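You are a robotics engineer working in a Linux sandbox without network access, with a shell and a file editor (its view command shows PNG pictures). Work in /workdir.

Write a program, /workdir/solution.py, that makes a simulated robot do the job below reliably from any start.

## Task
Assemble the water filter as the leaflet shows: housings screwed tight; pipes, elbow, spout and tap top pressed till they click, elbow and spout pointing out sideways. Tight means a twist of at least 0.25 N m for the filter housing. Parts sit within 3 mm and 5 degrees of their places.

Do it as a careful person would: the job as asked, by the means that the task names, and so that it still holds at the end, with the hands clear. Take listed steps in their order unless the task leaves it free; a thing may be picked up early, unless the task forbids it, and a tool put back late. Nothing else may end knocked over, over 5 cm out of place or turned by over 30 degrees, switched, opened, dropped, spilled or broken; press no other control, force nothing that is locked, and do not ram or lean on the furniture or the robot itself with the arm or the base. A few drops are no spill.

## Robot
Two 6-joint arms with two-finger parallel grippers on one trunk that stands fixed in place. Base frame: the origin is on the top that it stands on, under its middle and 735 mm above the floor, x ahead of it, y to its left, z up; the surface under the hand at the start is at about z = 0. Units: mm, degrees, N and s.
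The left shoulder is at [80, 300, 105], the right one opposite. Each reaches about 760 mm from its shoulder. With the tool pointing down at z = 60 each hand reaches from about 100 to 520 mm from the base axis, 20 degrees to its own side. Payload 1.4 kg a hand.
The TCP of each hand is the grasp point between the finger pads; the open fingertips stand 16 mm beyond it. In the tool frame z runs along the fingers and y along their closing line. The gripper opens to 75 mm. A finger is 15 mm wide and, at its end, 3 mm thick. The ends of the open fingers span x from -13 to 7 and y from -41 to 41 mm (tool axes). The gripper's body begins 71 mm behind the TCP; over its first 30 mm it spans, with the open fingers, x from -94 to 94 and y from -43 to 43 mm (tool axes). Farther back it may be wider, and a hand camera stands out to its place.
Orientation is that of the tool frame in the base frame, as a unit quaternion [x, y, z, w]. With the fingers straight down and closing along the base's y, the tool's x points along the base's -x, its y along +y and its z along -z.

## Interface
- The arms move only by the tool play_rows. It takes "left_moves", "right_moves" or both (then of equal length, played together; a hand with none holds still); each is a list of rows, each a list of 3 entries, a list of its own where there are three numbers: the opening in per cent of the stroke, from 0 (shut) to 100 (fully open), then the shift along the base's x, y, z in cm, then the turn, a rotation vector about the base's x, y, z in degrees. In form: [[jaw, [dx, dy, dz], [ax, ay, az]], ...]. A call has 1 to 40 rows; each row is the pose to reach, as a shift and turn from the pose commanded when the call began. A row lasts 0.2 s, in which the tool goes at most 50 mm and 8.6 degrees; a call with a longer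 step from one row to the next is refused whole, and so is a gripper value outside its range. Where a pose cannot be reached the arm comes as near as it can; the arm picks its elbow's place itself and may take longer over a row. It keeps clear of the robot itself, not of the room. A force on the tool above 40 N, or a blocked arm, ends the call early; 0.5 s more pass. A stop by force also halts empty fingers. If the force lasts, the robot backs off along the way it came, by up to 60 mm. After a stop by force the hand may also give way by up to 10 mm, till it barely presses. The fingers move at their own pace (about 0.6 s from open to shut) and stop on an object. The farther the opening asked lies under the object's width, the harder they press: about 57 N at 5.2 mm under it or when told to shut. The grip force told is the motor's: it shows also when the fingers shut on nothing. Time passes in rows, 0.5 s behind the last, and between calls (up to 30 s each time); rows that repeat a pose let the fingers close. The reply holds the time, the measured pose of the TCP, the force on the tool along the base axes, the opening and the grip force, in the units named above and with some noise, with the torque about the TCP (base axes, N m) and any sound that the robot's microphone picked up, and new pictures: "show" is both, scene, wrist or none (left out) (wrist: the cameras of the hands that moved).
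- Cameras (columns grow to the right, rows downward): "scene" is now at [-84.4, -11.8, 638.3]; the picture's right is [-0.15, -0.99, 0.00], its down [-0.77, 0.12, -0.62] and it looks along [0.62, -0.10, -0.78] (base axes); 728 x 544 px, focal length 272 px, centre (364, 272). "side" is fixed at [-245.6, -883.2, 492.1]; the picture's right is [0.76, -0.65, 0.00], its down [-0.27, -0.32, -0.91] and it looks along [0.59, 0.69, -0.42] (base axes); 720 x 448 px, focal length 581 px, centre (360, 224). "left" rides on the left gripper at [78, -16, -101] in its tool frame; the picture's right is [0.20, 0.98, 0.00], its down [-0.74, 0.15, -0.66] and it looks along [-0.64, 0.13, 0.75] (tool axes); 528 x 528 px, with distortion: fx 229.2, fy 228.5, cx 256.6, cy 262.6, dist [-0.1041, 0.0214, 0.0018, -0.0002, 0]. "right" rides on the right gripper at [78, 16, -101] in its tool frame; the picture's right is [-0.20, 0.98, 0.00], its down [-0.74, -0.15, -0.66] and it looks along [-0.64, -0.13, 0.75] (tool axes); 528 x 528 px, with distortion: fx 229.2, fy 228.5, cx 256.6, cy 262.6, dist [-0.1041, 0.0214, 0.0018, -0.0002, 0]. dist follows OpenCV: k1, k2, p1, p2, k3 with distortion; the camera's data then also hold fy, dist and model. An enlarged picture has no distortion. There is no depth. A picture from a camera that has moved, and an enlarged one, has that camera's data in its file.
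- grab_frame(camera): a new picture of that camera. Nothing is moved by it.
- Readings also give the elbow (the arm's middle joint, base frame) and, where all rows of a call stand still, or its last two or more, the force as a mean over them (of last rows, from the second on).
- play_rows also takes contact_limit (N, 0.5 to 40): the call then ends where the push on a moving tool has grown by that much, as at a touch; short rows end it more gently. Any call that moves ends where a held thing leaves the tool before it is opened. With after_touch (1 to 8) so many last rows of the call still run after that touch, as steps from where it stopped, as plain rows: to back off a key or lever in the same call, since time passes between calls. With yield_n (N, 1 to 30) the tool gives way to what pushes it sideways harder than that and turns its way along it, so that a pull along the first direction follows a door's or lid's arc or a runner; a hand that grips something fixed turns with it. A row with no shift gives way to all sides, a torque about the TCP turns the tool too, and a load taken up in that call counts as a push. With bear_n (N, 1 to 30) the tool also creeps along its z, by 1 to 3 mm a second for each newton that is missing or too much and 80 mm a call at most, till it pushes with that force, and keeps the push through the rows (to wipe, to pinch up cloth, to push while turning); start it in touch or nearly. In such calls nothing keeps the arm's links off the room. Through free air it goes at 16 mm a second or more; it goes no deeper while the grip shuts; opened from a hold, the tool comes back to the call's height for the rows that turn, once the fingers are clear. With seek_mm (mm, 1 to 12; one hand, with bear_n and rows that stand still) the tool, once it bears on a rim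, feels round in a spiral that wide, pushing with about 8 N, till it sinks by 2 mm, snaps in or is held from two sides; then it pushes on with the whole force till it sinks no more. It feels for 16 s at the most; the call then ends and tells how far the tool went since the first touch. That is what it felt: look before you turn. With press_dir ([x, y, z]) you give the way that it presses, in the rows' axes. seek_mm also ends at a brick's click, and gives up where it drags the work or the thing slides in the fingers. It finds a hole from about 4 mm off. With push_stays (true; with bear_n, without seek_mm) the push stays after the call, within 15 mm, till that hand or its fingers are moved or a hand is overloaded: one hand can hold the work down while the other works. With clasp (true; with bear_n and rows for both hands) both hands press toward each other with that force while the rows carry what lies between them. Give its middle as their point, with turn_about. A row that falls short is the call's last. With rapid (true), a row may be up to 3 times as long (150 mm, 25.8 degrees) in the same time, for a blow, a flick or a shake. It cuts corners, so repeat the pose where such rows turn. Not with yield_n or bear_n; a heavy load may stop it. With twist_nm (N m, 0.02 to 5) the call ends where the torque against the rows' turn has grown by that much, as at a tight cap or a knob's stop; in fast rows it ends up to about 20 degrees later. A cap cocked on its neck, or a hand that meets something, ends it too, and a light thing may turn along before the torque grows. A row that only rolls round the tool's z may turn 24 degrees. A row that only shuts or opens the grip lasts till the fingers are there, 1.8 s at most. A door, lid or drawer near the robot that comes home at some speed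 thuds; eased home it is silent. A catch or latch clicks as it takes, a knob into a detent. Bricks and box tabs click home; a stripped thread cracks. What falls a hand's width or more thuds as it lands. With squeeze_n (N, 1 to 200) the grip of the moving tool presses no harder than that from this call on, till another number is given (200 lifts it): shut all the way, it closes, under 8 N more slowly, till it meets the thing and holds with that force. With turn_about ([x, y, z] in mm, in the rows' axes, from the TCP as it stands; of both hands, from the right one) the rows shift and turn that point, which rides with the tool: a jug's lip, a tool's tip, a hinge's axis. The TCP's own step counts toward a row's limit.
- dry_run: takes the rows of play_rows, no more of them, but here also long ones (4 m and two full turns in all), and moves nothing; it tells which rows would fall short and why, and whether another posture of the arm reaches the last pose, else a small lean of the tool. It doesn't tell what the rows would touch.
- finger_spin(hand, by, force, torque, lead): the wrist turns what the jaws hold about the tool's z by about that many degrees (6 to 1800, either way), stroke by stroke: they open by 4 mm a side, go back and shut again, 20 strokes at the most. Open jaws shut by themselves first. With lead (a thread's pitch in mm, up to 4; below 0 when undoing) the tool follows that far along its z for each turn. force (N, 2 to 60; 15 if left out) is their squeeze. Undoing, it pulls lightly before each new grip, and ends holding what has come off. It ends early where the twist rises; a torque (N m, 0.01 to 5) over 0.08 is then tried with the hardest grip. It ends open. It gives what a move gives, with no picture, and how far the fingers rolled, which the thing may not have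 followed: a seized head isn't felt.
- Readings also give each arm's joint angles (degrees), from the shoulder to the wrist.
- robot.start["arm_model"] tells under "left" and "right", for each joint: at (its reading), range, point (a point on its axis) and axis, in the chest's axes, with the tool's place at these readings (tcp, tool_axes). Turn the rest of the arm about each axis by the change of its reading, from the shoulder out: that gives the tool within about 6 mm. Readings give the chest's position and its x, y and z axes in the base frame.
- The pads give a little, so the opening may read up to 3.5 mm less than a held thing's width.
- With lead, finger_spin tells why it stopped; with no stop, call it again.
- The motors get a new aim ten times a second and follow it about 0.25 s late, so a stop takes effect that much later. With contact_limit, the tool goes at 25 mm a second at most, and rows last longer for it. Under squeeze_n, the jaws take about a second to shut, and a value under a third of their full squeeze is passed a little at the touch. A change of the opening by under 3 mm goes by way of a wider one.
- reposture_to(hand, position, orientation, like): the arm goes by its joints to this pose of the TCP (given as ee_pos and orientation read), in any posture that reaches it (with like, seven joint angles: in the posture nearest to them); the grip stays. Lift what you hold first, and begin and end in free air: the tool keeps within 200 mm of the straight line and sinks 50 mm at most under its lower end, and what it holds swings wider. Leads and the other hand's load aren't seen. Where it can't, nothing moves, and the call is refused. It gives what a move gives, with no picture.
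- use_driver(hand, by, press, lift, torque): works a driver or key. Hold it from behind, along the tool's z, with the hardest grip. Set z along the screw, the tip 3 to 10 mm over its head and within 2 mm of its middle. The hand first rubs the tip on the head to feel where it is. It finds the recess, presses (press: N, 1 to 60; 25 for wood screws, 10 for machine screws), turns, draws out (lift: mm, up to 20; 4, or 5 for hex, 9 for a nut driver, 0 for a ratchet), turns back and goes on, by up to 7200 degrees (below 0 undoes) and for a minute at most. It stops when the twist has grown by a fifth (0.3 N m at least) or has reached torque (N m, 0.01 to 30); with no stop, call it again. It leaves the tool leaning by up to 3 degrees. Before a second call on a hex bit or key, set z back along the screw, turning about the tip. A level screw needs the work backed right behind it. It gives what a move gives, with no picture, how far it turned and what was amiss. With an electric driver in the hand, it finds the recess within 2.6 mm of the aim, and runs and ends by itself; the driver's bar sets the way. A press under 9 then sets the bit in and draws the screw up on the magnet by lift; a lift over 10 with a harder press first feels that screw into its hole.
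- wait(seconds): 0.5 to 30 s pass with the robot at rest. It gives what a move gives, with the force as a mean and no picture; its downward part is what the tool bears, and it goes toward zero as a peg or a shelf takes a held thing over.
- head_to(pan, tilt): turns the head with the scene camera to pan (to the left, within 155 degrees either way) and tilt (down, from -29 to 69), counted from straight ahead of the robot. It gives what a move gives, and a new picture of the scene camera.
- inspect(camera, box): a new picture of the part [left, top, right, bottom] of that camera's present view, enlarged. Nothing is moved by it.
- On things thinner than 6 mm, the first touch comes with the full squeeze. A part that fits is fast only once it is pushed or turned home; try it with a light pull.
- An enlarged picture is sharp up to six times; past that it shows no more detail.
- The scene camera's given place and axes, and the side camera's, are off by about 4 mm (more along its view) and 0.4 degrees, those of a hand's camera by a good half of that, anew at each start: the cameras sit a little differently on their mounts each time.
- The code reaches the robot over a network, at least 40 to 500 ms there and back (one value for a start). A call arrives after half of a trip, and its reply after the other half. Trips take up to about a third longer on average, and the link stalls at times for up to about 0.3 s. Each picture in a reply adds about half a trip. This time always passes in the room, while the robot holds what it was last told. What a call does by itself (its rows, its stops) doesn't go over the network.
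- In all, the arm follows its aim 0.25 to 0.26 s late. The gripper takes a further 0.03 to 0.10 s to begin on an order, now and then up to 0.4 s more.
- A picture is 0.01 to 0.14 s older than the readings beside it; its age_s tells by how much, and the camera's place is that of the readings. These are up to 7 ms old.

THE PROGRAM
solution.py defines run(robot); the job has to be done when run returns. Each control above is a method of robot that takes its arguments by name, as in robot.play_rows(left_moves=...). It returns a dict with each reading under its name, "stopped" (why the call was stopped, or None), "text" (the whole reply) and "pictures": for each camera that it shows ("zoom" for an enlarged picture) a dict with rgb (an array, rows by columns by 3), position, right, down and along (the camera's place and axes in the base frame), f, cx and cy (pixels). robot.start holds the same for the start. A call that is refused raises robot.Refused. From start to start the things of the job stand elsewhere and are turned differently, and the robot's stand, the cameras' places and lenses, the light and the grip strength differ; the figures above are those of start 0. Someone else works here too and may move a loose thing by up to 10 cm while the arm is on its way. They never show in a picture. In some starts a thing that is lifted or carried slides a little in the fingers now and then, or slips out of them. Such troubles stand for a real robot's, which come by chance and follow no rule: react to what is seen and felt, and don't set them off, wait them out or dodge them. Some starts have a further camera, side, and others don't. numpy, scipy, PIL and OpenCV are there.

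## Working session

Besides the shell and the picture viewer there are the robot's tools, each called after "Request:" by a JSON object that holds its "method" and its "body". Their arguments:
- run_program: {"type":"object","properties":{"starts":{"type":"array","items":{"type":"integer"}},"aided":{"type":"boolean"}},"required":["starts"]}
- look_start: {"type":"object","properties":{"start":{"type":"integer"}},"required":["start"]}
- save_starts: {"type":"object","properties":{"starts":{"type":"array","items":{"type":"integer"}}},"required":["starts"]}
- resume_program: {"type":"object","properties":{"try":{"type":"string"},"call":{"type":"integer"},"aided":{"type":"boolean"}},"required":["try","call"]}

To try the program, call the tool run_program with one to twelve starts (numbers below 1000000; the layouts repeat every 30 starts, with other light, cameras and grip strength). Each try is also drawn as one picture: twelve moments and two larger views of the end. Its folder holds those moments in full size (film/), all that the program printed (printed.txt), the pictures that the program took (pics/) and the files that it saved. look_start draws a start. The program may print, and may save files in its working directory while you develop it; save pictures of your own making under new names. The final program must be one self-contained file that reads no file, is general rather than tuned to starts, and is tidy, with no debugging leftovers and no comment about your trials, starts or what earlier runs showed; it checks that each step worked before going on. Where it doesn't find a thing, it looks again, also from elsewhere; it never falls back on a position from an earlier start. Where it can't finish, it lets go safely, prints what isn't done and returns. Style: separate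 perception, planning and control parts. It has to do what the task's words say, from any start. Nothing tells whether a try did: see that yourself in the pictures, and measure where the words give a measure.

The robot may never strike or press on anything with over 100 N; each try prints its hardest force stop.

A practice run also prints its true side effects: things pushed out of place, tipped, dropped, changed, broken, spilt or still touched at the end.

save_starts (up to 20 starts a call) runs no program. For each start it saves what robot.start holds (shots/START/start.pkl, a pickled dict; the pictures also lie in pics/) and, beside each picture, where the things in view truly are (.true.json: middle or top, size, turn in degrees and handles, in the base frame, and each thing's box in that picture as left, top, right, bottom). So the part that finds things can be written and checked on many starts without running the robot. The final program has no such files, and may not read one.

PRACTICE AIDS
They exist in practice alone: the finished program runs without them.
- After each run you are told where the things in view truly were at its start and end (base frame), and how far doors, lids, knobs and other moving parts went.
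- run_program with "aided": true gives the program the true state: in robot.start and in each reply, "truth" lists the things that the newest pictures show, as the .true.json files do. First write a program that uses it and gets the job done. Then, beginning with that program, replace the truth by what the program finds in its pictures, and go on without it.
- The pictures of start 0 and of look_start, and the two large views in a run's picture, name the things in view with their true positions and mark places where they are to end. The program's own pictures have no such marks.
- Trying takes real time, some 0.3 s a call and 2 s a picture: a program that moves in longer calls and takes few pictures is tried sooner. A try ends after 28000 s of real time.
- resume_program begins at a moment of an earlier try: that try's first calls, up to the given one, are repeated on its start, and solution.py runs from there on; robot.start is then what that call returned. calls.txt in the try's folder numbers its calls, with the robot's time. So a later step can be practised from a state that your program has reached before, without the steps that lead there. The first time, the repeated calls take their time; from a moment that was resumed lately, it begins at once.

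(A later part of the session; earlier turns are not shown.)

```bash
cd /workdir; sed -n 1,290p src/s85_hands.py
```

```text
from s80_eyes import *  #DEV

# ======================================================================================
# CONTROL, THE SKILLS: moving about, taking, seating, pressing and screwing.
# ======================================================================================

# Where a part is tried, one try after the other: millimetres away from the hand's camera, and across.
TRIES = np.array([(0.0, 0.0)] * 3 + [(1.6, 0.0), (-1.6, 0.0), (0.0, 1.4), (0.0, -1.4), (3.2, 0.0), (-3.2, 0.0)])


class Misfit(Trouble):
    """A part does not go into its place the way it is held."""


class Hands:
    """Both arms at work. One part at most is held: held is the part, grip its pose in the camera's frame,
    place where it is being seated, in the frame of the base or else of the board's holders."""

    def __init__(self, robot):
        self.calibration, self.random = Calibration(), np.random.default_rng(0)
        self.arms = {hand: Arm(robot, hand, self.calibration) for hand in HANDS}
        self.eyes = Eyes(robot, self.arms, self.calibration)
        self.sightings = dict.fromkeys(HANDS, 0)
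        self.held = self.holder = self.grip = self.width = self.back = self.place = self.on_base = self.slack = None

    @property
    def world(self):
        return self.eyes.world

    # ---- moving about ----

    def pathfinder(self, arm, opening=None):
        load = apply(self.grip_in_tool(), self.held.kind.hull) if arm is self.holder else np.zeros((0, 3))
        opening = arm.width if opening is None else max(opening, arm.width)
        carried = [] if self.holder in (None, arm) else [self.held.kind.body.moved(self.held_pose())]
        around = Surroundings(self.world, self.arms, arm.hand, more=carried, other_joints=self.arms[other(arm.hand)].q)
        return Pathfinder(around, opening, load, self.random)

    def go_to_any(self, arm, postures, opening=None):
        """Moves an arm through free air to the first of some postures that has a free way. Returns whether any has."""
        pathfinder = self.pathfinder(arm, opening)
        path = next(filter(None, (pathfinder.path(arm.q, q) for q in postures[:4])), None)
        if path is not None:
            arm.travel(path, opening)
        return path is not None

    def go(self, arm, q, opening=None):
        """Moves an arm to a posture, if need be by way of the parked one, where the fingers can be set freely."""
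        self.make_way(arm)
        if not self.go_to_any(arm, [q], opening):
            log("   by way of parking")  #DEV
            self.park(arm)
            arm.grip(opening)
            if not self.go_to_any(arm, [q], opening):
                raise Trouble(f"there is no free way for the {arm.hand} arm")

    def make_way(self, arm):
        self.park(self.arms[other(arm.hand)])

    def park(self, arm):
        if np.abs(arm.q - PARKED).max() > 4 * DEG:
            if not self.go_to_any(arm, [PARKED]):
                arm.slide(lifted(arm.tool, 30.0 * EZ))
                if not self.go_to_any(arm, [PARKED]):
                    raise Trouble(f"there is no free way back for the {arm.hand} arm")
            arm.synchronise(PARKED)

    def rise(self):
        """From the starting posture to the parked one, before anything is known of the table."""
        for arm in self.arms.values():
            raised = arm.q.copy()
            raised[1] = -15 * DEG
            arm.travel([raised, PARKED])
            arm.synchronise(PARKED)

    def view_base(self, arm):
        """Looks at the base from the posture that teaches the most about it and about the arm."""
        world, hand = self.world, arm.hand
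        self.make_way(arm)
        aim = apply(world.base, np.array([self.random.uniform(-60, 60), 0.0, 20.0]))
        distances = (270, 360) if self.sightings[hand] < 2 else (220, 330)
        postures = self.pathfinder(arm).viewpoints(aim, distances, world.base_screens(world.base), 40.0)[0][:30]
        costs = [np.linalg.slogdet(self.calibration.expect(hand, (q, np.zeros(6)), aim)[1])[1] + 1.5 * np.abs(q - arm.q).max()
                 for q in postures]
        self.sightings[hand] += 1
        moved = self.go_to_any(arm, postures[np.argsort(costs)])
        if moved and not self.eyes.sight_base(arm, self.eyes.wrist_view(arm), self.held_screens()):
            self.sightings[hand] -= 0.75
            raise Trouble("the base is not where it was")

    def calibrate(self, arm):
        """Gets an arm ready for work: the other one out of its way, and its own errors known."""
        self.make_way(arm)
        while not self.is_calibrated(arm):
            self.view_base(arm)

    def is_calibrated(self, arm):
        return self.sightings[arm.hand] >= 6

    def nearest_arm(self, point):
        return min(self.arms.values(), key=lambda arm: norm(ARM_FOOT[arm.hand] - point) - 150.0 * self.is_calibrated(arm))

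    def view_from_elsewhere(self, arm, part, earlier):
        """Brings the hand's camera to where it sees a part from another side than from some earlier places.
        Returns whether there is such a place."""
        self.calibrate(arm)
        for distances in ((130 + 0.6 * part.kind.shape.reach, 220), (190, 330)):
            postures, eyes = self.pathfinder(arm).viewpoints(part.middle, distances, self.world.screens([part]), 30.0)
            novelty = np.min([angle_between(eyes - part.middle, eye - part.middle) for eye in earlier], 0)
            costs = 0.3 * np.abs(postures - arm.q).max(1) - np.minimum(novelty, 50 * DEG)
            if self.go_to_any(arm, postures[np.argsort(costs)]):
                return True
        return False

    def examine(self, arm, part, at_hand=False):
        """Looks at a loose part from close by, and from further sides till it shows clearly. at_hand: the first look
        is from where the hand is. Returns whether the part is there; if not, it is struck off."""
        eyes, looks = [arm.eye], []
        for count in range(3):
            if (count or not at_hand) and not self.view_from_elsewhere(arm, part, eyes):
                break
            eyes.append(arm.eye)
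            looks += filter(None, [self.eyes.sight_part(arm, part)])
            if looks and (looks[-1][0] > 0.95 or sum(not clarity for clarity, _ in looks) == 2):
                break
        clarity, T = max(looks, key=lambda look: look[0], default=(1.0 - part.doubt, part.T))
        log("   examined", part.kind.name, [c for c, _ in looks], "moved", apply(T, part.kind.shape.middle) - part.middle, part.kind.apart(T, part.T)[1] / DEG)  #DEV
        if clarity < 0.95 and 2 * sum(not clarity for clarity, _ in looks) > len(looks):
            self.world.refute(part)
            return False
        part.T, part.doubt = T, CLEAR if clarity > 0.95 else UNCLEAR
        return True

    def witnesses(self, kind, T, penalty, by_head, arms):
        """Enlarged views of a part at a socket, aligned with that socket: from the head, then from some free arms.
        penalty: for a camera's place, by how much it is the wrong one; from 1 on it is of no use."""
        world, eyes = self.world, self.eyes
        middle, radius = apply(T, 0.8 * kind.shape.middle), max(80.0, kind.shape.reach + 30.0)
        holder = eyes.close_screens(self.holder) if self.holder else []
        screens = holder + world.screens([part for part in world.standing() if part.kind is kind])
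        cost = lambda eye: penalty(eye) + hidden_cost(kind, T, eye, screens)
        aligned = lambda view: eyes.align(view, world.over_base(T[:3, 3]), T[:3, 3], [kind.shape.opaque.moved(T).grown(2.0)])
        log("   head cost", cost(eyes.head.eye))  #DEV
        if by_head and cost(eyes.head.eye) < 0.7:
            view = eyes.scene_zoom(middle + 0.7 * radius * np.array(list(itertools.product((-1, 1), repeat=3))))
            view.screens = holder or view.screens
            if aligned(view):
                yield view
        for arm in filter(self.is_calibrated, arms):
            postures, places = self.pathfinder(arm).viewpoints(middle, (radius + 130.0, 420.0), [], 25.0)
            costs = np.array([cost(eye) for eye in places[:50]])
            order = np.argsort(costs + 0.12 * np.abs(postures[:50] - arm.q).max(1))
            log("   hand costs", np.sort(costs)[:4])  #DEV
            if self.go_to_any(arm, postures[order[costs[order] < 1.0]]):
                view = eyes.wrist_view(arm, middle, radius)
                view.screens = eyes.finger_screens(arm) + holder
                self.park(arm)
                if aligned(view):
                    yield view

    def verify(self, kinds):
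        """Examines the faint sightings of some kinds."""
        for part in self.world.loose():
            if part.doubt == UNCHECKED and part.kind in kinds:
                self.examine(self.nearest_arm(part.middle), part)

    def search(self, survey, kinds, found):
        """Looks with the hands' cameras where the head sees badly, till parts of some kinds are found."""
        self.verify(kinds)
        while not found() and survey.worth_while():
            aim = survey.next_aim()
            arm = self.nearest_arm(aim)
            self.calibrate(arm)
            postures, eyes = self.pathfinder(arm).viewpoints(aim, (200, 300), [], 50.0)
            if self.go_to_any(arm, postures[survey.best_eyes(aim, eyes[:25])]):
                view = self.eyes.wrist_view(arm, aim, 170.0)
                survey.seen(view)
                known = list(self.world.parts)
                Finder([view], self.world, survey.on_base).add_missing()
                for part in self.world.loose():
                    part.doubt = part.doubt if part in known else UNCHECKED
                log("  search", aim, "missing", [k.name for k in missing_parts(self.world, CLEAR)], show("search", view, [Outline(view, p.kind.shape, p.T, self.world.screens([p]), 6) for p in self.world.loose()]), now())  #DEV
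                self.verify(kinds)

    # ---- taking and leaving ----

    def grip_in_tool(self):
        return self.calibration.mount(self.holder.hand) @ self.grip

    def held_pose(self):
        return self.holder.camera_frame @ self.grip

    def held_screens(self):
        return [] if self.held is None else [self.held.kind.shape.opaque.moved(self.held_pose())]

    def tool_for(self, T):
        """The tool's pose that brings the held part to T."""
        return T @ inverse(self.grip_in_tool())

    def holding(self):
        return self.holder.hand, inverse(self.grip_in_tool()), self.width, self.back

    def approach(self, part, leg, place):
        """Looks at the part from close by and plans anew, till the hand stands before the grasp of the plan."""
        for _ in range(4):
            arm = self.arms[leg.hand]
            self.calibrate(arm)
            stand_off = leg.source @ leg.T @ shift(z=-leg.back)
            log("  leg", leg.hand, leg.cost, "final" if leg.final else "stop", "tilt", round(angle_between(stand_off[:3, 2], -EZ) / DEG), ">", round(angle_between((leg.target @ leg.T)[:3, 2], -EZ) / DEG), "w", leg.width, "at", part.middle, now())  #DEV
            with self.shunning(leg.source @ leg.T):
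                self.go(arm, arm.joints_for(stand_off), float(opening_for(leg.width)))
            before = arm.q
            if not self.examine(arm, part, at_hand=True):
                raise Trouble(f"the {part.kind.name} is not where it was")
            routers = (Router(self.world, self.arms, part, place, favour=(arm.hand, before), slack=leg.slack + more) for more in (0.0, 1.5))
            leg = next(filter(None, (router.best() for router in routers)), None)
            if leg is None:
                raise Trouble(f"the {part.kind.name} cannot be brought to its place")
            blind = np.abs(arm.q - before).max() > 1.0 * DEG
            if leg.hand == arm.hand and (blind or row_load(arm.tool, leg.source @ leg.T @ shift(z=-leg.back)) < 2.2):
                break
        return leg

    @contextlib.contextmanager
    def shunning(self, tool):
        """If what is done within goes wrong, later plans keep away from this pose of the tool."""
        try:
            yield
        except Trouble:
            self.world.shunned.append(tool)
            raise

    def reach(self, arm, grasp, back, opening):
        """Puts the open fingers round a thing."""
        grasp, brushing = Surroundings(self.world, self.arms, arm.hand).above_floor(grasp, opening)
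        stand_off = grasp @ shift(z=-back)
        if row_load(arm.tool, stand_off) > 0.3 or abs(opening - arm.opening) > 2.0:
            self.go(arm, arm.joints_for(stand_off), opening)
        miss = arm.home_in(grasp, -back * grasp[:3, 2], not brushing)
        if 1.8 < norm(miss[:3]) < 7.0 and not brushing:
            miss = arm.glide(grasp, -10.0 * grasp[:3, 2])
        if norm(miss[:2]) > 4.5 or abs(miss[2]) > (7.0 if brushing else 4.5):
            arm.slide(stand_off)
            raise Trouble("the fingers met something on their way")

    def close(self, arm, width, back):
        """Shuts the fingers on a thing of a known width."""
        opening = arm.opening
        arm.grip(0.0)
        log("   gripped", arm.width, "of", width)  #DEV
        if not -4.5 < arm.width - width < 3.0:
            arm.grip(opening)
            arm.slide(arm.tool @ shift(z=-back))
            raise Trouble("the fingers did not close on the part")

    def pick(self, part, leg):
        arm = self.arms[leg.hand]
        part.misses += 1
        with self.shunning(leg.source @ leg.T):
            self.reach(arm, leg.source @ leg.T, leg.back, float(opening_for(leg.width)))
            self.close(arm, leg.width, leg.back)
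            grip = inverse(arm.tool) @ leg.source
            grip[1, 3] = inverse(leg.T)[1, 3]
            self.held, self.holder, self.width, self.back, part.held = part, arm, leg.width, leg.back, True
            self.grip, arm.heard, arm.payload = inverse(self.calibration.mount(arm.hand)) @ grip, [], part.kind.weight
            arm.slide(lifted(arm.tool, leg.lift), 90.0)
            self.look_at_held(FRESH_GRIP)
        part.misses, part.doubt = 0, CLEAR

    def check_held(self):
        """Gives the held part up for lost if the fingers have shut on nothing."""
        if self.held is not None and self.holder.width < 0.4 * self.width:
            log("  LOST", self.held.kind.name, self.holder.width)  #DEV
            self.world.parts.remove(self.held)
            self.forget_held()
        return self.held is not None

    def forget_held(self):
        self.held.held, self.holder.payload = False, 0.0
        self.held = self.holder = self.place = None

    def look_at_held(self, looseness, radius=None):
        arm, kind = self.holder, self.held.kind
        if not self.check_held():
            raise Trouble(f"the {kind.name} has slipped out of the fingers")
        centre = apply(self.held_pose(), kind.shape.middle * (0.5 if radius else 1.0))
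        view = self.eyes.wrist_view(arm, centre, radius or kind.shape.reach + 20.0)
        grip = self.eyes.sight_held(arm, view, kind, self.grip, looseness)
        if grip is None:
            raise Trouble(f"the {kind.name} is not to be seen in the fingers")
```

```bash
cd /workdir; sed -n 290,540p src/s85_hands.py
```

```text
            raise Trouble(f"the {kind.name} is not to be seen in the fingers")
        self.grip = grip
        return view

    def seems_held(self, looseness):
        """Looks at the held part. Returns whether it was seen."""
        with contextlib.suppress(Trouble):
            return self.look_at_held(looseness) is not None
        return False

    def let_go(self):
        arm, part = self.holder, self.held
        snapped = part.place is not None and part.kind.finish == "click"
        if snapped:
            self.push(3.0, 0.0)
        else:
            arm.relax()
        part.T = self.held_pose()
        part.T = self.world.settled(part) if part.place is None else self.world.base @ part.place
        self.forget_held()
        arm.grip(float(opening_for(self.width)))
        arm.slide(arm.tool @ shift(z=-self.back), 90.0)
        if snapped and not arm.clicked():
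            part.place = None
            raise Trouble(f"the {part.kind.name} has come loose again")

    def put_down(self, leg):
        arm = self.holder
        self.go(arm, arm.joints_for(self.tool_for(lifted(leg.target, leg.rise))))
        if not self.seems_held(FRESH_GRIP) and self.held is None:
            raise Trouble("the part has slipped out of the fingers")
        around = Surroundings(self.world, self.arms, arm.hand)
        arm.home_in(around.above_floor(self.tool_for(leg.target), opening_for(self.width))[0], 0.7 * leg.rise, False)
        self.let_go()

    # ---- seating ----

    @property
    def fixture(self):
        return self.world.fixture(self.on_base)

    def offset(self):
        """Where the held part's mouth is, from its place and in the fixture's axes."""
        return apply(inverse(self.fixture), self.held_pose()[:3, 3]) - self.place[:3, 3]

    def over_place(self, height, aside=np.zeros(3)):
        return self.tool_for(self.fixture @ lifted(self.place, aside + height * EZ))

    def hover(self, height, run_up, aside=np.zeros(3)):
        """Brings the held part exactly over its place."""
        for allowed in (3.0, 3.0, 6.0):
            if norm(self.holder.glide(self.over_place(height, aside), run_up * EZ)[:3]) < allowed:
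                return
        raise Trouble(f"the {self.held.kind.name} does not come to stand over its place")

    def cross_check(self, view, by_head, by_hand):
        """One camera tells distances poorly: fits the held part again, with a second view besides the hand's own."""
        kind, T, free = self.held.kind, self.held_pose(), self.arms[other(self.holder.hand)]
        same_side = lambda eye: ramp(angle_between(eye - T[:3, 3], view.eye - T[:3, 3]), 50 * DEG, 18 * DEG)
        for second in self.witnesses(kind, T, same_side, by_head, [free] * by_hand):
            grip = self.eyes.sight_held_twice(self.holder, [view, second], kind, self.grip)
            if grip is not None:
                self.grip = grip
                return self.check_way_in()

    def look_at_place(self, looseness):
        """Sees the held part and its place in one picture, which it returns."""
        world, kind = self.world, self.held.kind
        view = self.look_at_held(looseness, 85.0)
        screens = self.held_screens()
        if not self.eyes.sight_fixture(self.holder, view, self.on_base, screens):
            raise Trouble(f"the place for the {kind.name} is not to be seen")
        for below in world.standing() if kind is GUIDE else ():
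            if below.kind in CARTRIDGES and below.place is not None and norm((below.place - self.place)[:2, 3]) < 5.0:
                share, T = self.eyes.sight_near(view, below, (1.2, 1.2, 0.6), 0.5, screens=screens)
                top = apply(inverse(world.base) @ T, 90.5 * EZ)
                log("   support", share, top - below.place[:3, 3], show("support", view, [Outline(view, below.kind.shape, T, screens)]))  #DEV
                if share > 0.3:
                    self.place = pose(self.place[:3, :3], top)
        log("  at", self.offset())  #DEV
        self.check_way_in()
        return view

    def check_way_in(self):
        """Makes sure that the part, as it now lies in the fingers, can still go straight into its place."""
        kind, arm = self.held.kind, self.holder
        around = Surroundings(self.world, self.arms, arm.hand, slack=max(3.0, self.slack + 1.0))
        lowest = 0.0 if kind.finish == "click" else kind.drop
        tools = np.array([self.over_place(height) for height in (lowest, kind.entry + 13.0)])
        if (around.solve(tools)[1].min() < 2.0 * DEG or around.hand_gaps(tools, self.width).min() < -0.5
                or norm(difference(tools[0], arm.tool)[3:]) > 40 * DEG):
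            raise Trouble(f"the {kind.name} has moved in the fingers")

    def seat(self, leg):
        """Lowers the held part into a place; at the end of its route, a part that clicks is pressed home."""
        arm, kind = self.holder, self.held.kind
        upright = kind.twins[-1] if leg.target[2, 2] < 0 else np.eye(4)
        self.on_base, self.slack = self.world.over_base(leg.target[:3, 3]), leg.slack
        self.place, self.grip = inverse(self.fixture) @ leg.target @ upright, self.grip @ upright
        # A spare socket may stand higher than the part's own.
        entry = kind.entry + (0.0 if leg.final else 3.0)
        self.go(arm, arm.joints_for(self.over_place(kind.hover + entry - kind.entry)))
        self.look_at_place(FRESH_GRIP)
        away = unit((self.place[:3, 3] - apply(inverse(self.fixture), arm.eye)) * (1.0, 1.0, 0.0))
        asides = TRIES @ np.array([away, np.cross(EZ, away)])
        if kind is HOUSING:
            self.pass_cartridge(3.5 * asides[2:7])
        for count, aside in enumerate(asides):
            self.hover(entry + 5.0, 8.0, aside)
            view = self.look_at_place(KNOWN_GRIP)
            self.cross_check(view, by_head=count == 1 or (kind.finish == "click" and count != 2),
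                             by_hand=2 if leg.final and kind in POINTERS and count < 3 else count in (1, 2))
            arm.glide(self.over_place(kind.entry - 3.5, aside), (entry - kind.entry + 9.0) * EZ, free=False)
            self.calibration.loosen_base((0.7, 0.7, 0.2), (0.1, 0.1, 0.2))
            log("  entered", self.offset(), "of", kind.entry)  #DEV
            for _ in range(2):
                astray = (aside - self.offset()) * (1.0, 1.0, 0.0)
                if self.offset()[2] > kind.entry - 2.5 and norm(astray) < 4.0:
                    self.push(3.5, 1.0, astray)
            entered = self.offset()[2] < kind.entry - 2.5 and norm(self.offset()[:2]) < 6.0
            if entered and (self.press() if leg.final and kind.finish == "click" else self.sink()):
                return
            self.withdraw(entry + 11.0)
        raise Misfit(f"the {kind.name} does not go in")

    def pass_cartridge(self, asides):
        """Lowers the held housing over its cartridge. If it lands on top, it is tried a little aside."""
        for aside in asides:
            self.hover(HOUSING.hover - 3.0, 5.0, aside)
            self.holder.slide(self.over_place(78.0, aside))
            log("  passing", self.offset())  #DEV
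            if self.offset()[2] < 90.0:
                return self.holder.slide(self.over_place(HOUSING.entry + 14.0, 0.5 * aside))
            self.withdraw(HOUSING.hover + 3.0)
            self.look_at_place(FRESH_GRIP)
        raise Misfit("the housing does not go over its cartridge")

    def withdraw(self, height):
        """Takes the held part straight up to a height over its place."""
        self.holder.relax()
        self.holder.slide(lifted(self.holder.tool, (height - self.offset()[2]) * self.fixture[:3, 2]))

    def lower(self, height):
        if self.offset()[2] > height + 1.5:
            self.holder.slide(lifted(self.holder.tool, (height - self.offset()[2]) * self.fixture[:3, 2]), 25.0)
            log("  down", self.offset())  #DEV

    def push(self, force, depth, aside=np.zeros(3)):
        """Pushes the held part down with a force, following it by a depth, and sideways by a small shift.
        Returns how far it sank."""
        down, aside = -self.fixture[:3, 2], self.fixture[:3, :3] @ aside
        load, step = force * down + aside * min(1.0, 1.5 / (norm(aside) + 1e-9)), depth * down + aside
        step = self.holder.bear(np.r_[load, 0, 0, 0], self.held_pose()[:3, 3], np.r_[step, 0, 0, 0])
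        log("  push", force, self.offset(), "read", np.array(self.holder.reply[self.holder.hand + "_wrist_force"]), self.holder.width)  #DEV
        return step[:3] @ down

    def sink(self):
        """Takes a part that has entered its place as far down as it goes easily. Returns whether that is far enough."""
        kind = self.held.kind
        self.lower({HOUSING: kind.drop - 2.0, GUIDE: 1.0}.get(kind, kind.drop - 0.5 if kind.finish else 0.0))
        for _ in range(8):
            if self.offset()[2] < kind.drop + (-1.0 if kind is HOUSING else 1.0) or self.push(3.0 if kind is SPOUT else 5.0, 1.5) < 0.5:
                break
        return self.offset()[2] < kind.drop + 1.0

    def press(self):
        """Presses a part that has entered its place. Returns whether it clicked."""
        self.lower(1.0)
        for force in (5.0, 9.0, 14.0, 20.0, 26.0):
            astray = norm(self.offset()[:2]) > 7.0 or self.offset()[2] < -7.0
            if not self.holder.clicked() and not astray:
                self.push(force, np.clip(self.offset()[2], 0.5, 2.0))
        return self.holder.clicked()

    # ---- screwing ----

    def screw(self, part):
        """Turns a housing clockwise, stroke by stroke, till it is tight."""
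        stroke = Stroke(self.world, self.arms, part)
        if stroke.cost >= NEVER:
            raise Trouble("no hand can turn the housing")
        arm = self.arms[stroke.hand]
        log("  stroke", stroke.hand, stroke.cost, stroke.angle / DEG, "tilt", angle_between(stroke.T[:3, 2], -EZ) / DEG, "z", stroke.T[2, 3])  #DEV
        self.calibrate(arm)
        self.go(arm, arm.joints_for(part.T @ stroke.T @ shift(z=-stroke.back)), FULL_OPENING)
        if not self.eyes.sight_base(arm, self.eyes.wrist_view(arm, part.middle, 110.0)):
            self.view_base(arm)
            self.go(arm, arm.joints_for(part.T @ stroke.T @ shift(z=-stroke.back)), FULL_OPENING)
        frame, full = part.T, THREAD_TURNS * 2 * math.pi
        with self.shunning(frame @ stroke.T):
            self.reach(arm, frame @ stroke.T, stroke.back, FULL_OPENING)
            stalls = 0
            # Short of the thread's end, one firm stroke may be the arm's own friction: it takes three in a row.
            while stalls < (1 if part.wound > full - 8.0 * DEG else 3) and part.wound < 1.4 * full:
                self.close(arm, stroke.width, stroke.back)
                start = arm.tool
                firm, angle = self.wind(arm, frame, stroke.angle, full - part.wound)
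                stalls = firm * (1 + stalls * (angle < 10.0 * DEG))
                part.wound += angle
                frame = recentred(frame, start, arm.tool)
                log("  wound", part.wound / DEG, firm, "axis", frame[:3, 3] - part.T[:3, 3], now())  #DEV
                arm.grip(FULL_OPENING)
                arm.follow(frame @ turn(2, np.linspace(-angle, 0.0, 3 + int(abs(angle) / (7 * DEG)))[1:]) @ stroke.T)
            self.calibration.loosen_base((3.0, 3.0, 0.3), (0.2, 0.2, 1.5))
            part.finished = stalls > 0 and part.wound > 0.85 * full
            arm.slide(frame @ stroke.T @ shift(z=-stroke.back), 90.0)
            if not stalls:
                part.place, part.wound = None, 0.0
            if not part.finished:
                raise Trouble("the housing jams before it is down" if stalls else "the housing does not take the thread")
        self.view_base(arm)

    def wind(self, arm, frame, stroke, to_go):
        """Turns the gripped housing piece by piece, each from where the hand has truly got to, so as not to drag
        the base. to_go: the turn after which it should grow tight. Returns whether it is firm, and the turn made."""
        start, point, axis = arm.tool, apply(frame, 100.0 * EZ), frame[:3, 2]
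        turned = lambda: -difference(arm.tool, start)[3:] @ axis
        for _ in range(20):
            before = turned()
            piece = min(stroke - before, np.clip(to_go - before - 10 * DEG, 14 * DEG, 42 * DEG))
            if piece < 4 * DEG:
                break
            angles = np.linspace(0.0, piece, 5 + int(piece / (14 * DEG)))[1:]
            moves = frame @ turn(2, -angles) @ shift(z=-THREAD_PITCH * angles / (2 * math.pi)) @ inverse(frame)
            try:
                arm.follow(moves @ arm.tool, twist_nm=0.3)
                resisted = turned() < before + piece - 1.5 * DEG
                log("   turn", turned() / DEG, "lag", (before + piece - turned()) / DEG, np.array(arm.reply[arm.hand + "_ft_torque"]), arm.width)  #DEV
            except Stopped:
                resisted = True
            if resisted and self.stands_twist(arm, point, axis):
                return True, turned()
        return False, turned()

    def stands_twist(self, arm, point, axis):
        """Twists the gripped housing ever harder, to over twice what tight means. Returns whether it holds."""
        for twist in (0.3, 0.45, 0.6):
            step = arm.bear(np.r_[0, 0, 0, -twist * axis], point, np.r_[0, 0, 0, -0.3 * DEG * axis])
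            log("   twist", twist, step[:3], step[3:] / DEG, np.array(arm.reply[arm.hand + "_ft_torque"]), arm.width)  #DEV
        arm.relax()
        return -step[3:] @ axis < 1.6 * DEG
```

```bash
cd /workdir; cat src/s90_job.py; cat exp/pa9.py; cat exp/sc.py
```

```text
from s85_hands import *  #DEV

# ======================================================================================
# CONTROL, THE JOB: the leaflet's steps one after the other, and what to do when one goes wrong.
# ======================================================================================

TROUBLES_PER_STEP = 14
MOVES_PER_STEP = 40
LONGEST_JOB = 4500.0
HEAD_TILTS = (52.0, 45.0, 59.0)


class Job:
    def __init__(self, robot):
        self.hands = Hands(robot)
        self.arms, self.eyes = self.hands.arms, self.hands.eyes
        self.robot = robot
        self.failed_seatings, self.never_found, self.trouble, self.last_stop, self.searched = 0, 0, None, None, False

    @property
    def world(self):
        return self.eyes.world

    def begin(self, head_tilt):
        self.hands.rise()
        self.eyes.survey(self.eyes.first_survey(head_tilt))
        for arm in self.arms.values():
            self.attempt(self.hands.calibrate, arm)
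        all_found = lambda: not missing_parts(self.world, CLEAR)
        self.attempt(self.hands.search, Survey(self.world, self.eyes.head, False), [kind for kind, _ in STEPS], all_found)
        self.never_found = sum(missing_parts(self.world).values())
        return True

    def attempt(self, action, *arguments):
        """Returns what the action returns, or None after trouble."""
        try:
            return action(*arguments)
        except (Trouble, self.robot.Refused) as trouble:
            log(" TROUBLE", trouble, now())  #DEV
            self.trouble = trouble
            return None

    def look_round(self):
        for arm in self.arms.values():
            self.hands.park(arm)
        self.eyes.survey(on_base=True)

    # ---- choosing what to carry ----

    def find(self, kind):
        """Searches till a loose part of a kind is seen clearly. Once the whole table has been searched, one that
        shows faintly even from close by will do."""
        world, hands = self.world, self.hands
        found = lambda: world.loose(kind, CLEAR)
        for part in world.loose(kind):
            if part.doubt != CLEAR and part.misses > 1:
                world.refute(part)
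        if not found():
            hands.verify([kind])
        for _ in range(2):
            if not found() and not (self.searched and world.loose(kind)):
                self.look_round()
                hands.search(Survey(world, self.eyes.head, True), [kind], found)
                self.searched = True
            if world.loose(kind):
                return
            world.refuted = [entry for entry in world.refuted if entry[0] is not kind]
            world.parts = [part for part in world.parts if part.doubt == CLEAR]
        raise Trouble(f"no {kind.name} is to be found")

    def cheapest(self, choices, slack):
        """Of some parts with their goals, the one that is easiest to carry, with its goal and its first leg."""
        routes = [(part, goal, Router(self.world, self.arms, part, goal, slack=slack).best()) for part, goal in choices]
        cost = lambda part, _, leg: leg.cost + 8.0 * (part.doubt + len(self.world.burdens(part))) + 4.0 * part.misses
        return min((route for route in routes if route[2] is not None), default=None, key=lambda route: cost(*route))

    def unburdened(self, route, slack):
        """A part is first freed of what lies on it and, if it is hard to see or to take, of what lies against it."""
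        part, world = route[0], self.world
        on_top = [(near, None) for near in world.burdens(part) if part not in world.burdens(near)]
        freeing = self.cheapest(on_top, slack) or self.cheapest(on_top, slack + 2.0)
        if freeing is not None:
            log("  burden", freeing[0].kind.name, freeing[0].middle)  #DEV
            return freeing
        if part.doubt == UNCLEAR or part.misses > 1:
            freeing = self.cheapest([(near, None) for near in world.touching(part)], slack)
            if freeing is not None:
                part.doubt, part.misses = min(part.doubt, UNCHECKED), 0
                return freeing
        return route

    def is_setback(self, route):
        """Whether the last stop has not made the way to the place any shorter."""
        return self.last_stop is not None and route[1] is not None and route[2].cost > self.last_stop.cost - 2.0

    def choose(self, kind, target):
        """The part to carry next, where to (None: out of the way), and the first leg. The margins are cut only
        as far as need be."""
        world = self.world
        intruders = world.intruders(kind, target)
        if not intruders:
            self.find(kind)
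        choices = [(part, target if part.kind is kind else None) for part in intruders[:1] or world.loose(kind)]
        for slack in (0.0, 2.0, 4.0):
            route = self.cheapest(choices, slack)
            if route is not None and self.is_setback(route):
                eased = self.cheapest(choices, slack + 2.0)
                route = eased if eased is not None and eased[2].cost < route[2].cost - 3.0 else route
            if route is not None:
                return self.unburdened(route, slack)
            for blocker in (blocker for choice in choices if slack for blocker in blockers(world, self.arms, *choice, slack)):
                route = self.cheapest([(blocker, None)], 0.0) or self.cheapest([(blocker, None)], slack)
                log("  blocker", blocker.kind.name, blocker.middle, slack, route is not None)  #DEV
                if route is not None:
                    return route
        world.shunned = []
        for part, _ in choices:
            self.hands.examine(self.hands.nearest_arm(part.middle), part)
        raise Trouble(f"there is no way to bring the {kind.name} to its place")

    def onward(self, goal):
        """The next leg for the part in the hand, as it truly lies in the fingers."""
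        hands, legs = self.hands, []
        router = lambda goal, slack: Router(self.world, self.arms, hands.held, goal, hands.holding(), slack=slack)
        for slack in (1.5, 3.0, 4.5):
            legs += filter(None, [router(goal, slack).best()])
            if legs and (legs[-1].final or goal is None):
                return legs[-1]
        if legs or goal is not None:
            return legs[0] if legs else self.onward(None)
        leg = router(None, 1.5).set_down_anyhow(hands.holder.hand)
        log("  anyhow", leg and leg.cost)  #DEV
        if leg is None:
            raise Trouble(f"there is nowhere to put the {hands.held.kind.name}")
        return leg

    # ---- one step of the leaflet ----

    def carry(self, kind, place):
        """Carries a part one leg nearer to the place."""
        hands, world = self.hands, self.world
        if hands.held is None:
            part, goal, leg = route = self.choose(kind, world.base @ place)
            if self.is_setback(route):
                world.shunned.append(self.last_stop.target @ self.last_stop.T)
            self.last_stop, self.failed_seatings = None, 0
            hands.pick(part, hands.approach(part, leg, goal))
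        else:
            seen = hands.seems_held(SLIPPED_GRIP)
            goal = place if seen and hands.held.kind is kind and self.failed_seatings < 2 else None
        if not hands.check_held():
            raise Trouble(f"the {kind.name} has slipped out of the fingers")
        part, leg = hands.held, self.onward(None if goal is None else world.base @ place)
        log("  onward", leg.cost, "final" if leg.final else "stop", leg.target[:3, 3], leg.target[2, :3])  #DEV
        self.failed_seatings += 1
        self.last_stop = None if leg.final or goal is None else leg
        with hands.shunning(leg.target @ leg.T):
            if not leg.seated:
                return hands.put_down(leg)
            hands.seat(leg)
        if leg.final:
            part.place = pose(hands.place[:3, :3], place[:3, 3])
        hands.let_go()

    def confirm(self, part):
        """Looks whether a part sits in its place, from a second side if need be. If not, it counts as loose again."""
        arm = min(self.arms.values(), key=lambda arm: norm(arm.tool[:3, 3] - part.middle))
        self.hands.calibration.loosen_base((1.5, 1.5, 0.3), (0.2, 0.2, 0.5))
        if part.kind.finish == "click":
            well, seen = self.points_right(part) if part.kind in POINTERS else (True, None)
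        else:
            well, seen = self.eyes.sits_well(arm, part) if norm(arm.tool[:3, 3] - part.middle) < 200.0 else (False, None)
            if not well and self.hands.view_from_elsewhere(arm, part, [arm.eye]):
                well, seen = self.eyes.sits_well(arm, part)
        part.finished = well
        if not well:
            part.place = None
            if seen is None:
                self.world.parts.remove(part)
            else:
                part.T = seen
            raise Trouble(f"the {part.kind.name} does not sit in its place")

    def points_right(self, part):
        """Whether a part that has clicked points where it should, unless looks from above deny it; and its pose."""
        hands, angles = self.hands, []
        from_low = lambda eye: ramp(unit(eye - part.middle)[2], 0.9, 0.5)
        for arm in self.arms.values():
            hands.park(arm)
        for view in hands.witnesses(part.kind, part.T, from_low, True, [hands.nearest_arm(part.middle)] * 3):
            angles += [angle for angle in [self.eyes.turned_by(view, part)] if angle is not None]
            sizes = np.abs(angles) / DEG
            if len(sizes) == 3 or (len(sizes) == 2 and np.ptp(sizes) < 3.0) or (len(sizes) == 1 and sizes[0] < 2.7):
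                break
        if not angles:
            return True, part.T
        size = np.median(np.abs(angles))
        typical = min(angles, key=lambda angle: abs(abs(angle) - size))
        return size < (3.8 if len(angles) > 1 else 8.0) * DEG, part.T @ turn(2, typical)

    def occupant(self, kind, place):
        return next((part for part in self.world.parts if part.kind is kind and part.place is not None
                     and norm(part.place[:3, 3] - place[:3, 3]) < 5.0), None)

    def advance(self, kind, place):
        """Does the next thing that a step needs."""
        part = self.occupant(kind, place)
        if part is None:
            self.carry(kind, place)
        elif kind is HOUSING:
            self.hands.screw(part)
        else:
            self.confirm(part)
        return True

    def recover(self):
        """After trouble: gets the hands clear, and takes stock."""
        hands = self.hands
        for arm in self.arms.values():
            arm.synchronise()
        at_base = hands.place is not None and hands.on_base
        if hands.check_held() and hands.place is not None:
            if hands.holder.clicked():
                hands.held.place = hands.place
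                hands.let_go()
            elif norm(hands.offset()[:2]) < 15.0 and hands.offset()[2] < hands.held.kind.hover:
                hands.withdraw(hands.held.kind.hover)
        hands.place = None
        self.failed_seatings += isinstance(self.trouble, Misfit)
        self.look_round()
        if hands.held is None:
            self.account_for_parts()
        if at_base:
            hands.calibration.loosen_base((4.0, 4.0, 1.0), (0.5, 0.5, 1.5))
            hands.view_base(hands.holder or hands.nearest_arm(self.world.base[:3, 3]))
        return True

    def account_for_parts(self):
        """Searches for parts that have gone missing: they might lie in the way."""
        missing = lambda: sum(missing_parts(self.world).values())
        allowed, self.never_found = self.never_found, missing()
        if missing() > allowed:
            self.hands.search(Survey(self.world, self.eyes.head, True), list(missing_parts(self.world)), lambda: missing() <= allowed)
            self.never_found = missing()

    def fit(self, kind, place):
        """Does one step of the leaflet. Returns whether it is done."""
        troubles, self.world.shunned, self.last_stop, self.searched = 0, [], None, False
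        for _ in range(MOVES_PER_STEP):
            if not self.attempt(self.advance, kind, place):
                troubles += 1
                self.attempt(self.recover)
            part = self.occupant(kind, place)
            if part is not None and part.finished:
                return True
            if troubles == TROUBLES_PER_STEP or max(arm.time for arm in self.arms.values()) > LONGEST_JOB:
                break
        return False

    def leave(self):
        """Puts down what is held, and takes both hands out of the way."""
        hands = self.hands
        for _ in range(3):
            if hands.check_held():
                self.attempt(lambda: hands.put_down(self.onward(None)))
        if hands.held is not None:
            self.attempt(hands.let_go)
        for arm in self.arms.values():
            self.attempt(hands.park, arm)


def run(robot):
    job, left = Job(robot), list(STEPS)
    if any(job.attempt(job.begin, tilt) for tilt in HEAD_TILTS):
        while left and job.fit(*left[0]):
            left.pop(0)
        job.leave()
    if left:
        print(f"Stopped because {job.trouble}. Not fitted: " + ", ".join(kind.name for kind, _ in left))
    else:
        print("The water filter is assembled.")
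import pa7
from pa7 import *
tcp=np.array([f[6][:3,3] for f in F]); Wt=np.where(tcp[:,0]>108,1.0,0.3)
@functools.lru_cache(8)
def d_box(which,x0,x1,L,h): return dist(Block.box((x0,-L,-5),(x1,L,h)),{'f':foot,'w':P}[which])
def parts(p):
    m=np.r_[np.where((HAND[:,2]<-100)&(HAND[:,0]>-30),p['mc'],np.interp(-HAND[:,2],(-15,0,22,56,75,110),[p['m%d'%i] for i in range(6)])),np.full(5,p['ma'])]+R
    up=np.r_[np.zeros(len(HAND)),np.full(5,99)]
    return {k:(d-m).min(1) for k,d in dict(tr=TR-p['tr'],po=PO-p['po'],oa=OA-p['oa'],foot=d_rod('f',0,p['fh'],p['fr']),box=d_box('f',p['x0'],p['x1'],p['L'],p['h0']),beam=d_box('w',p['b0'],p['b1'],p['bL'],p['bh']),
        up=d_rod('1',p['u0'],264,p['ur'])+up,low=d_rod('1',p['u0'],p['l1'],p['lr'],p['lx'])+up).items()}
def gap(p): return np.min(list(parts(p).values()),0)
def cost(p):
    g=gap(p); return (Wt*np.where(Y,1,1.5)*np.minimum(np.logaddexp(0,np.where(Y,-g,g)/2.5),5)).sum()
def report(p):
    g=gap(p); k=Wt==1; print(round(cost(p)),p); print(' '.join(f"{lo}:{Y[m].sum()}/{m.sum()}" for lo in range(-12,20,2) for m in [(g>=lo)&(g<lo+2)&k]),'bad>20:',(~Y&(g>20)&k).sum(),(~Y&(g>20)).sum())
def fit(p,keys):
    for step in (16,8,6,4,3,2,2,1):
        for k in keys:
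            best=cost(p)
            for d in (step,-step):
                while True:
                    q=dict(p); q[k]+=d
                    if k in('bh','h0','bL') and q[k]<1: break
                    c=cost(q)
                    if c<best-0.3: p,best=q,c
                    else: break
    report(p); return p
p0={'m0': 12, 'm1': 12, 'm2': 20, 'm3': 12, 'm4': 23, 'm5': -3, 'mc': 5, 'ma': 3, 'tr': -3, 'po': -19, 'oa': -8, 'fr': 34, 'fh': 70, 'L': 98, 'x0':-38,'x1': 35, 'h0': 45,'ur': 29, 'u0': -17, 'lr': 39, 'l1': 34,'lx':0,'b0':-40,'b1':60,'bL':300,'bh':30}
for st in (p0,dict(p0,b1=40,bL=90,bh=120)):
  p=fit(st,list(p0))
  pp=parts(p); names=list(pp); A=np.array(list(pp.values())); w=A.argmin(0); g=A.min(0)
  for i,n in enumerate(names):
    m=(w==i); print(n,m.sum(),'bad',np.percentile(g[m&~Y],[50,90,97]) if (m&~Y).any() else '','ok',np.percentile(g[m&Y],[3,10,50]) if (m&Y).any() else '')
from tb import *
def parts(hand,q,opening=45.):
    f=link_frames(hand,q); P=np.r_[apply(f[6],hand_points(hand,opening)),arm_points(f)]; R=np.r_[HAND[:,3]+SELF_MARGINS,ARM[:,4]+15]
    out={}
    sol={'trunk':[ROBOT_SOLIDS[0].subset([0])],'pole':[ROBOT_SOLIDS[0].subset([1])],'plate':ROBOT_SOLIDS[1:2] if hand=='left' else ROBOT_SOLIDS[3:4],'foot':ROBOT_SOLIDS[2:3] if hand=='left' else ROBOT_SOLIDS[4:5],'ofoot':ROBOT_SOLIDS[3:5] if hand=='left' else ROBOT_SOLIDS[1:3],'oarm':[arm_solid(other(hand),PARKED)]}
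    lab=lambda i:('A%d'%(i-len(HAND)) if i>=len(HAND) else 'H%d,%d'%tuple(HAND[i,[0,2]]))
    for k,s in sol.items():
        g=Obstacles([x.grown(-4.) if isinstance(x,Rods) else x for x in s]).gaps(P,R,far=200); out[k]=(g.min(),lab(g.argmin()))
    own=apply(inverse(f[1])@f[6],hand_points(hand,50.)); g=UPPER_ARM.gaps(own,HAND[:,3]+SELF_MARGINS,far=200); out['upper']=(g.min(),lab(g.argmin()))
    return ' '.join(f'{k} {g:.0f} {l}' for k,(g,l) in sorted(out.items(),key=lambda e:e[1][0])[:3])
if __name__=='__main__':
  for run in ('023_start66','022_start36'):
    job=at(run,8); W=job.world; kind,place=STEPS[8]
    for a in job.arms.values(): a.q=PARKED
    print(run,job.hands.calibration.errors('left')[[0,5]])
    part=W.loose(kind)[0]
    for n in range(5):
        leg=Router(W,job.arms,part,W.base@place).best(); arm=job.arms[leg.hand]
        G=leg.source@leg.T
        print(round(leg.cost,1),'tilt',round(angle_between(G[:3,2],-EZ)/DEG),'z',G[:3,2].round(2),'x',G[:3,0].round(2),'back',leg.back)
        for nm,T in (('grasp',G),('off',G@shift(z=-leg.back))):
            q=arm.joints_for(T); print('    ',nm,q/DEG,parts(leg.hand,q))
        W.shunned+= [G]*3
```

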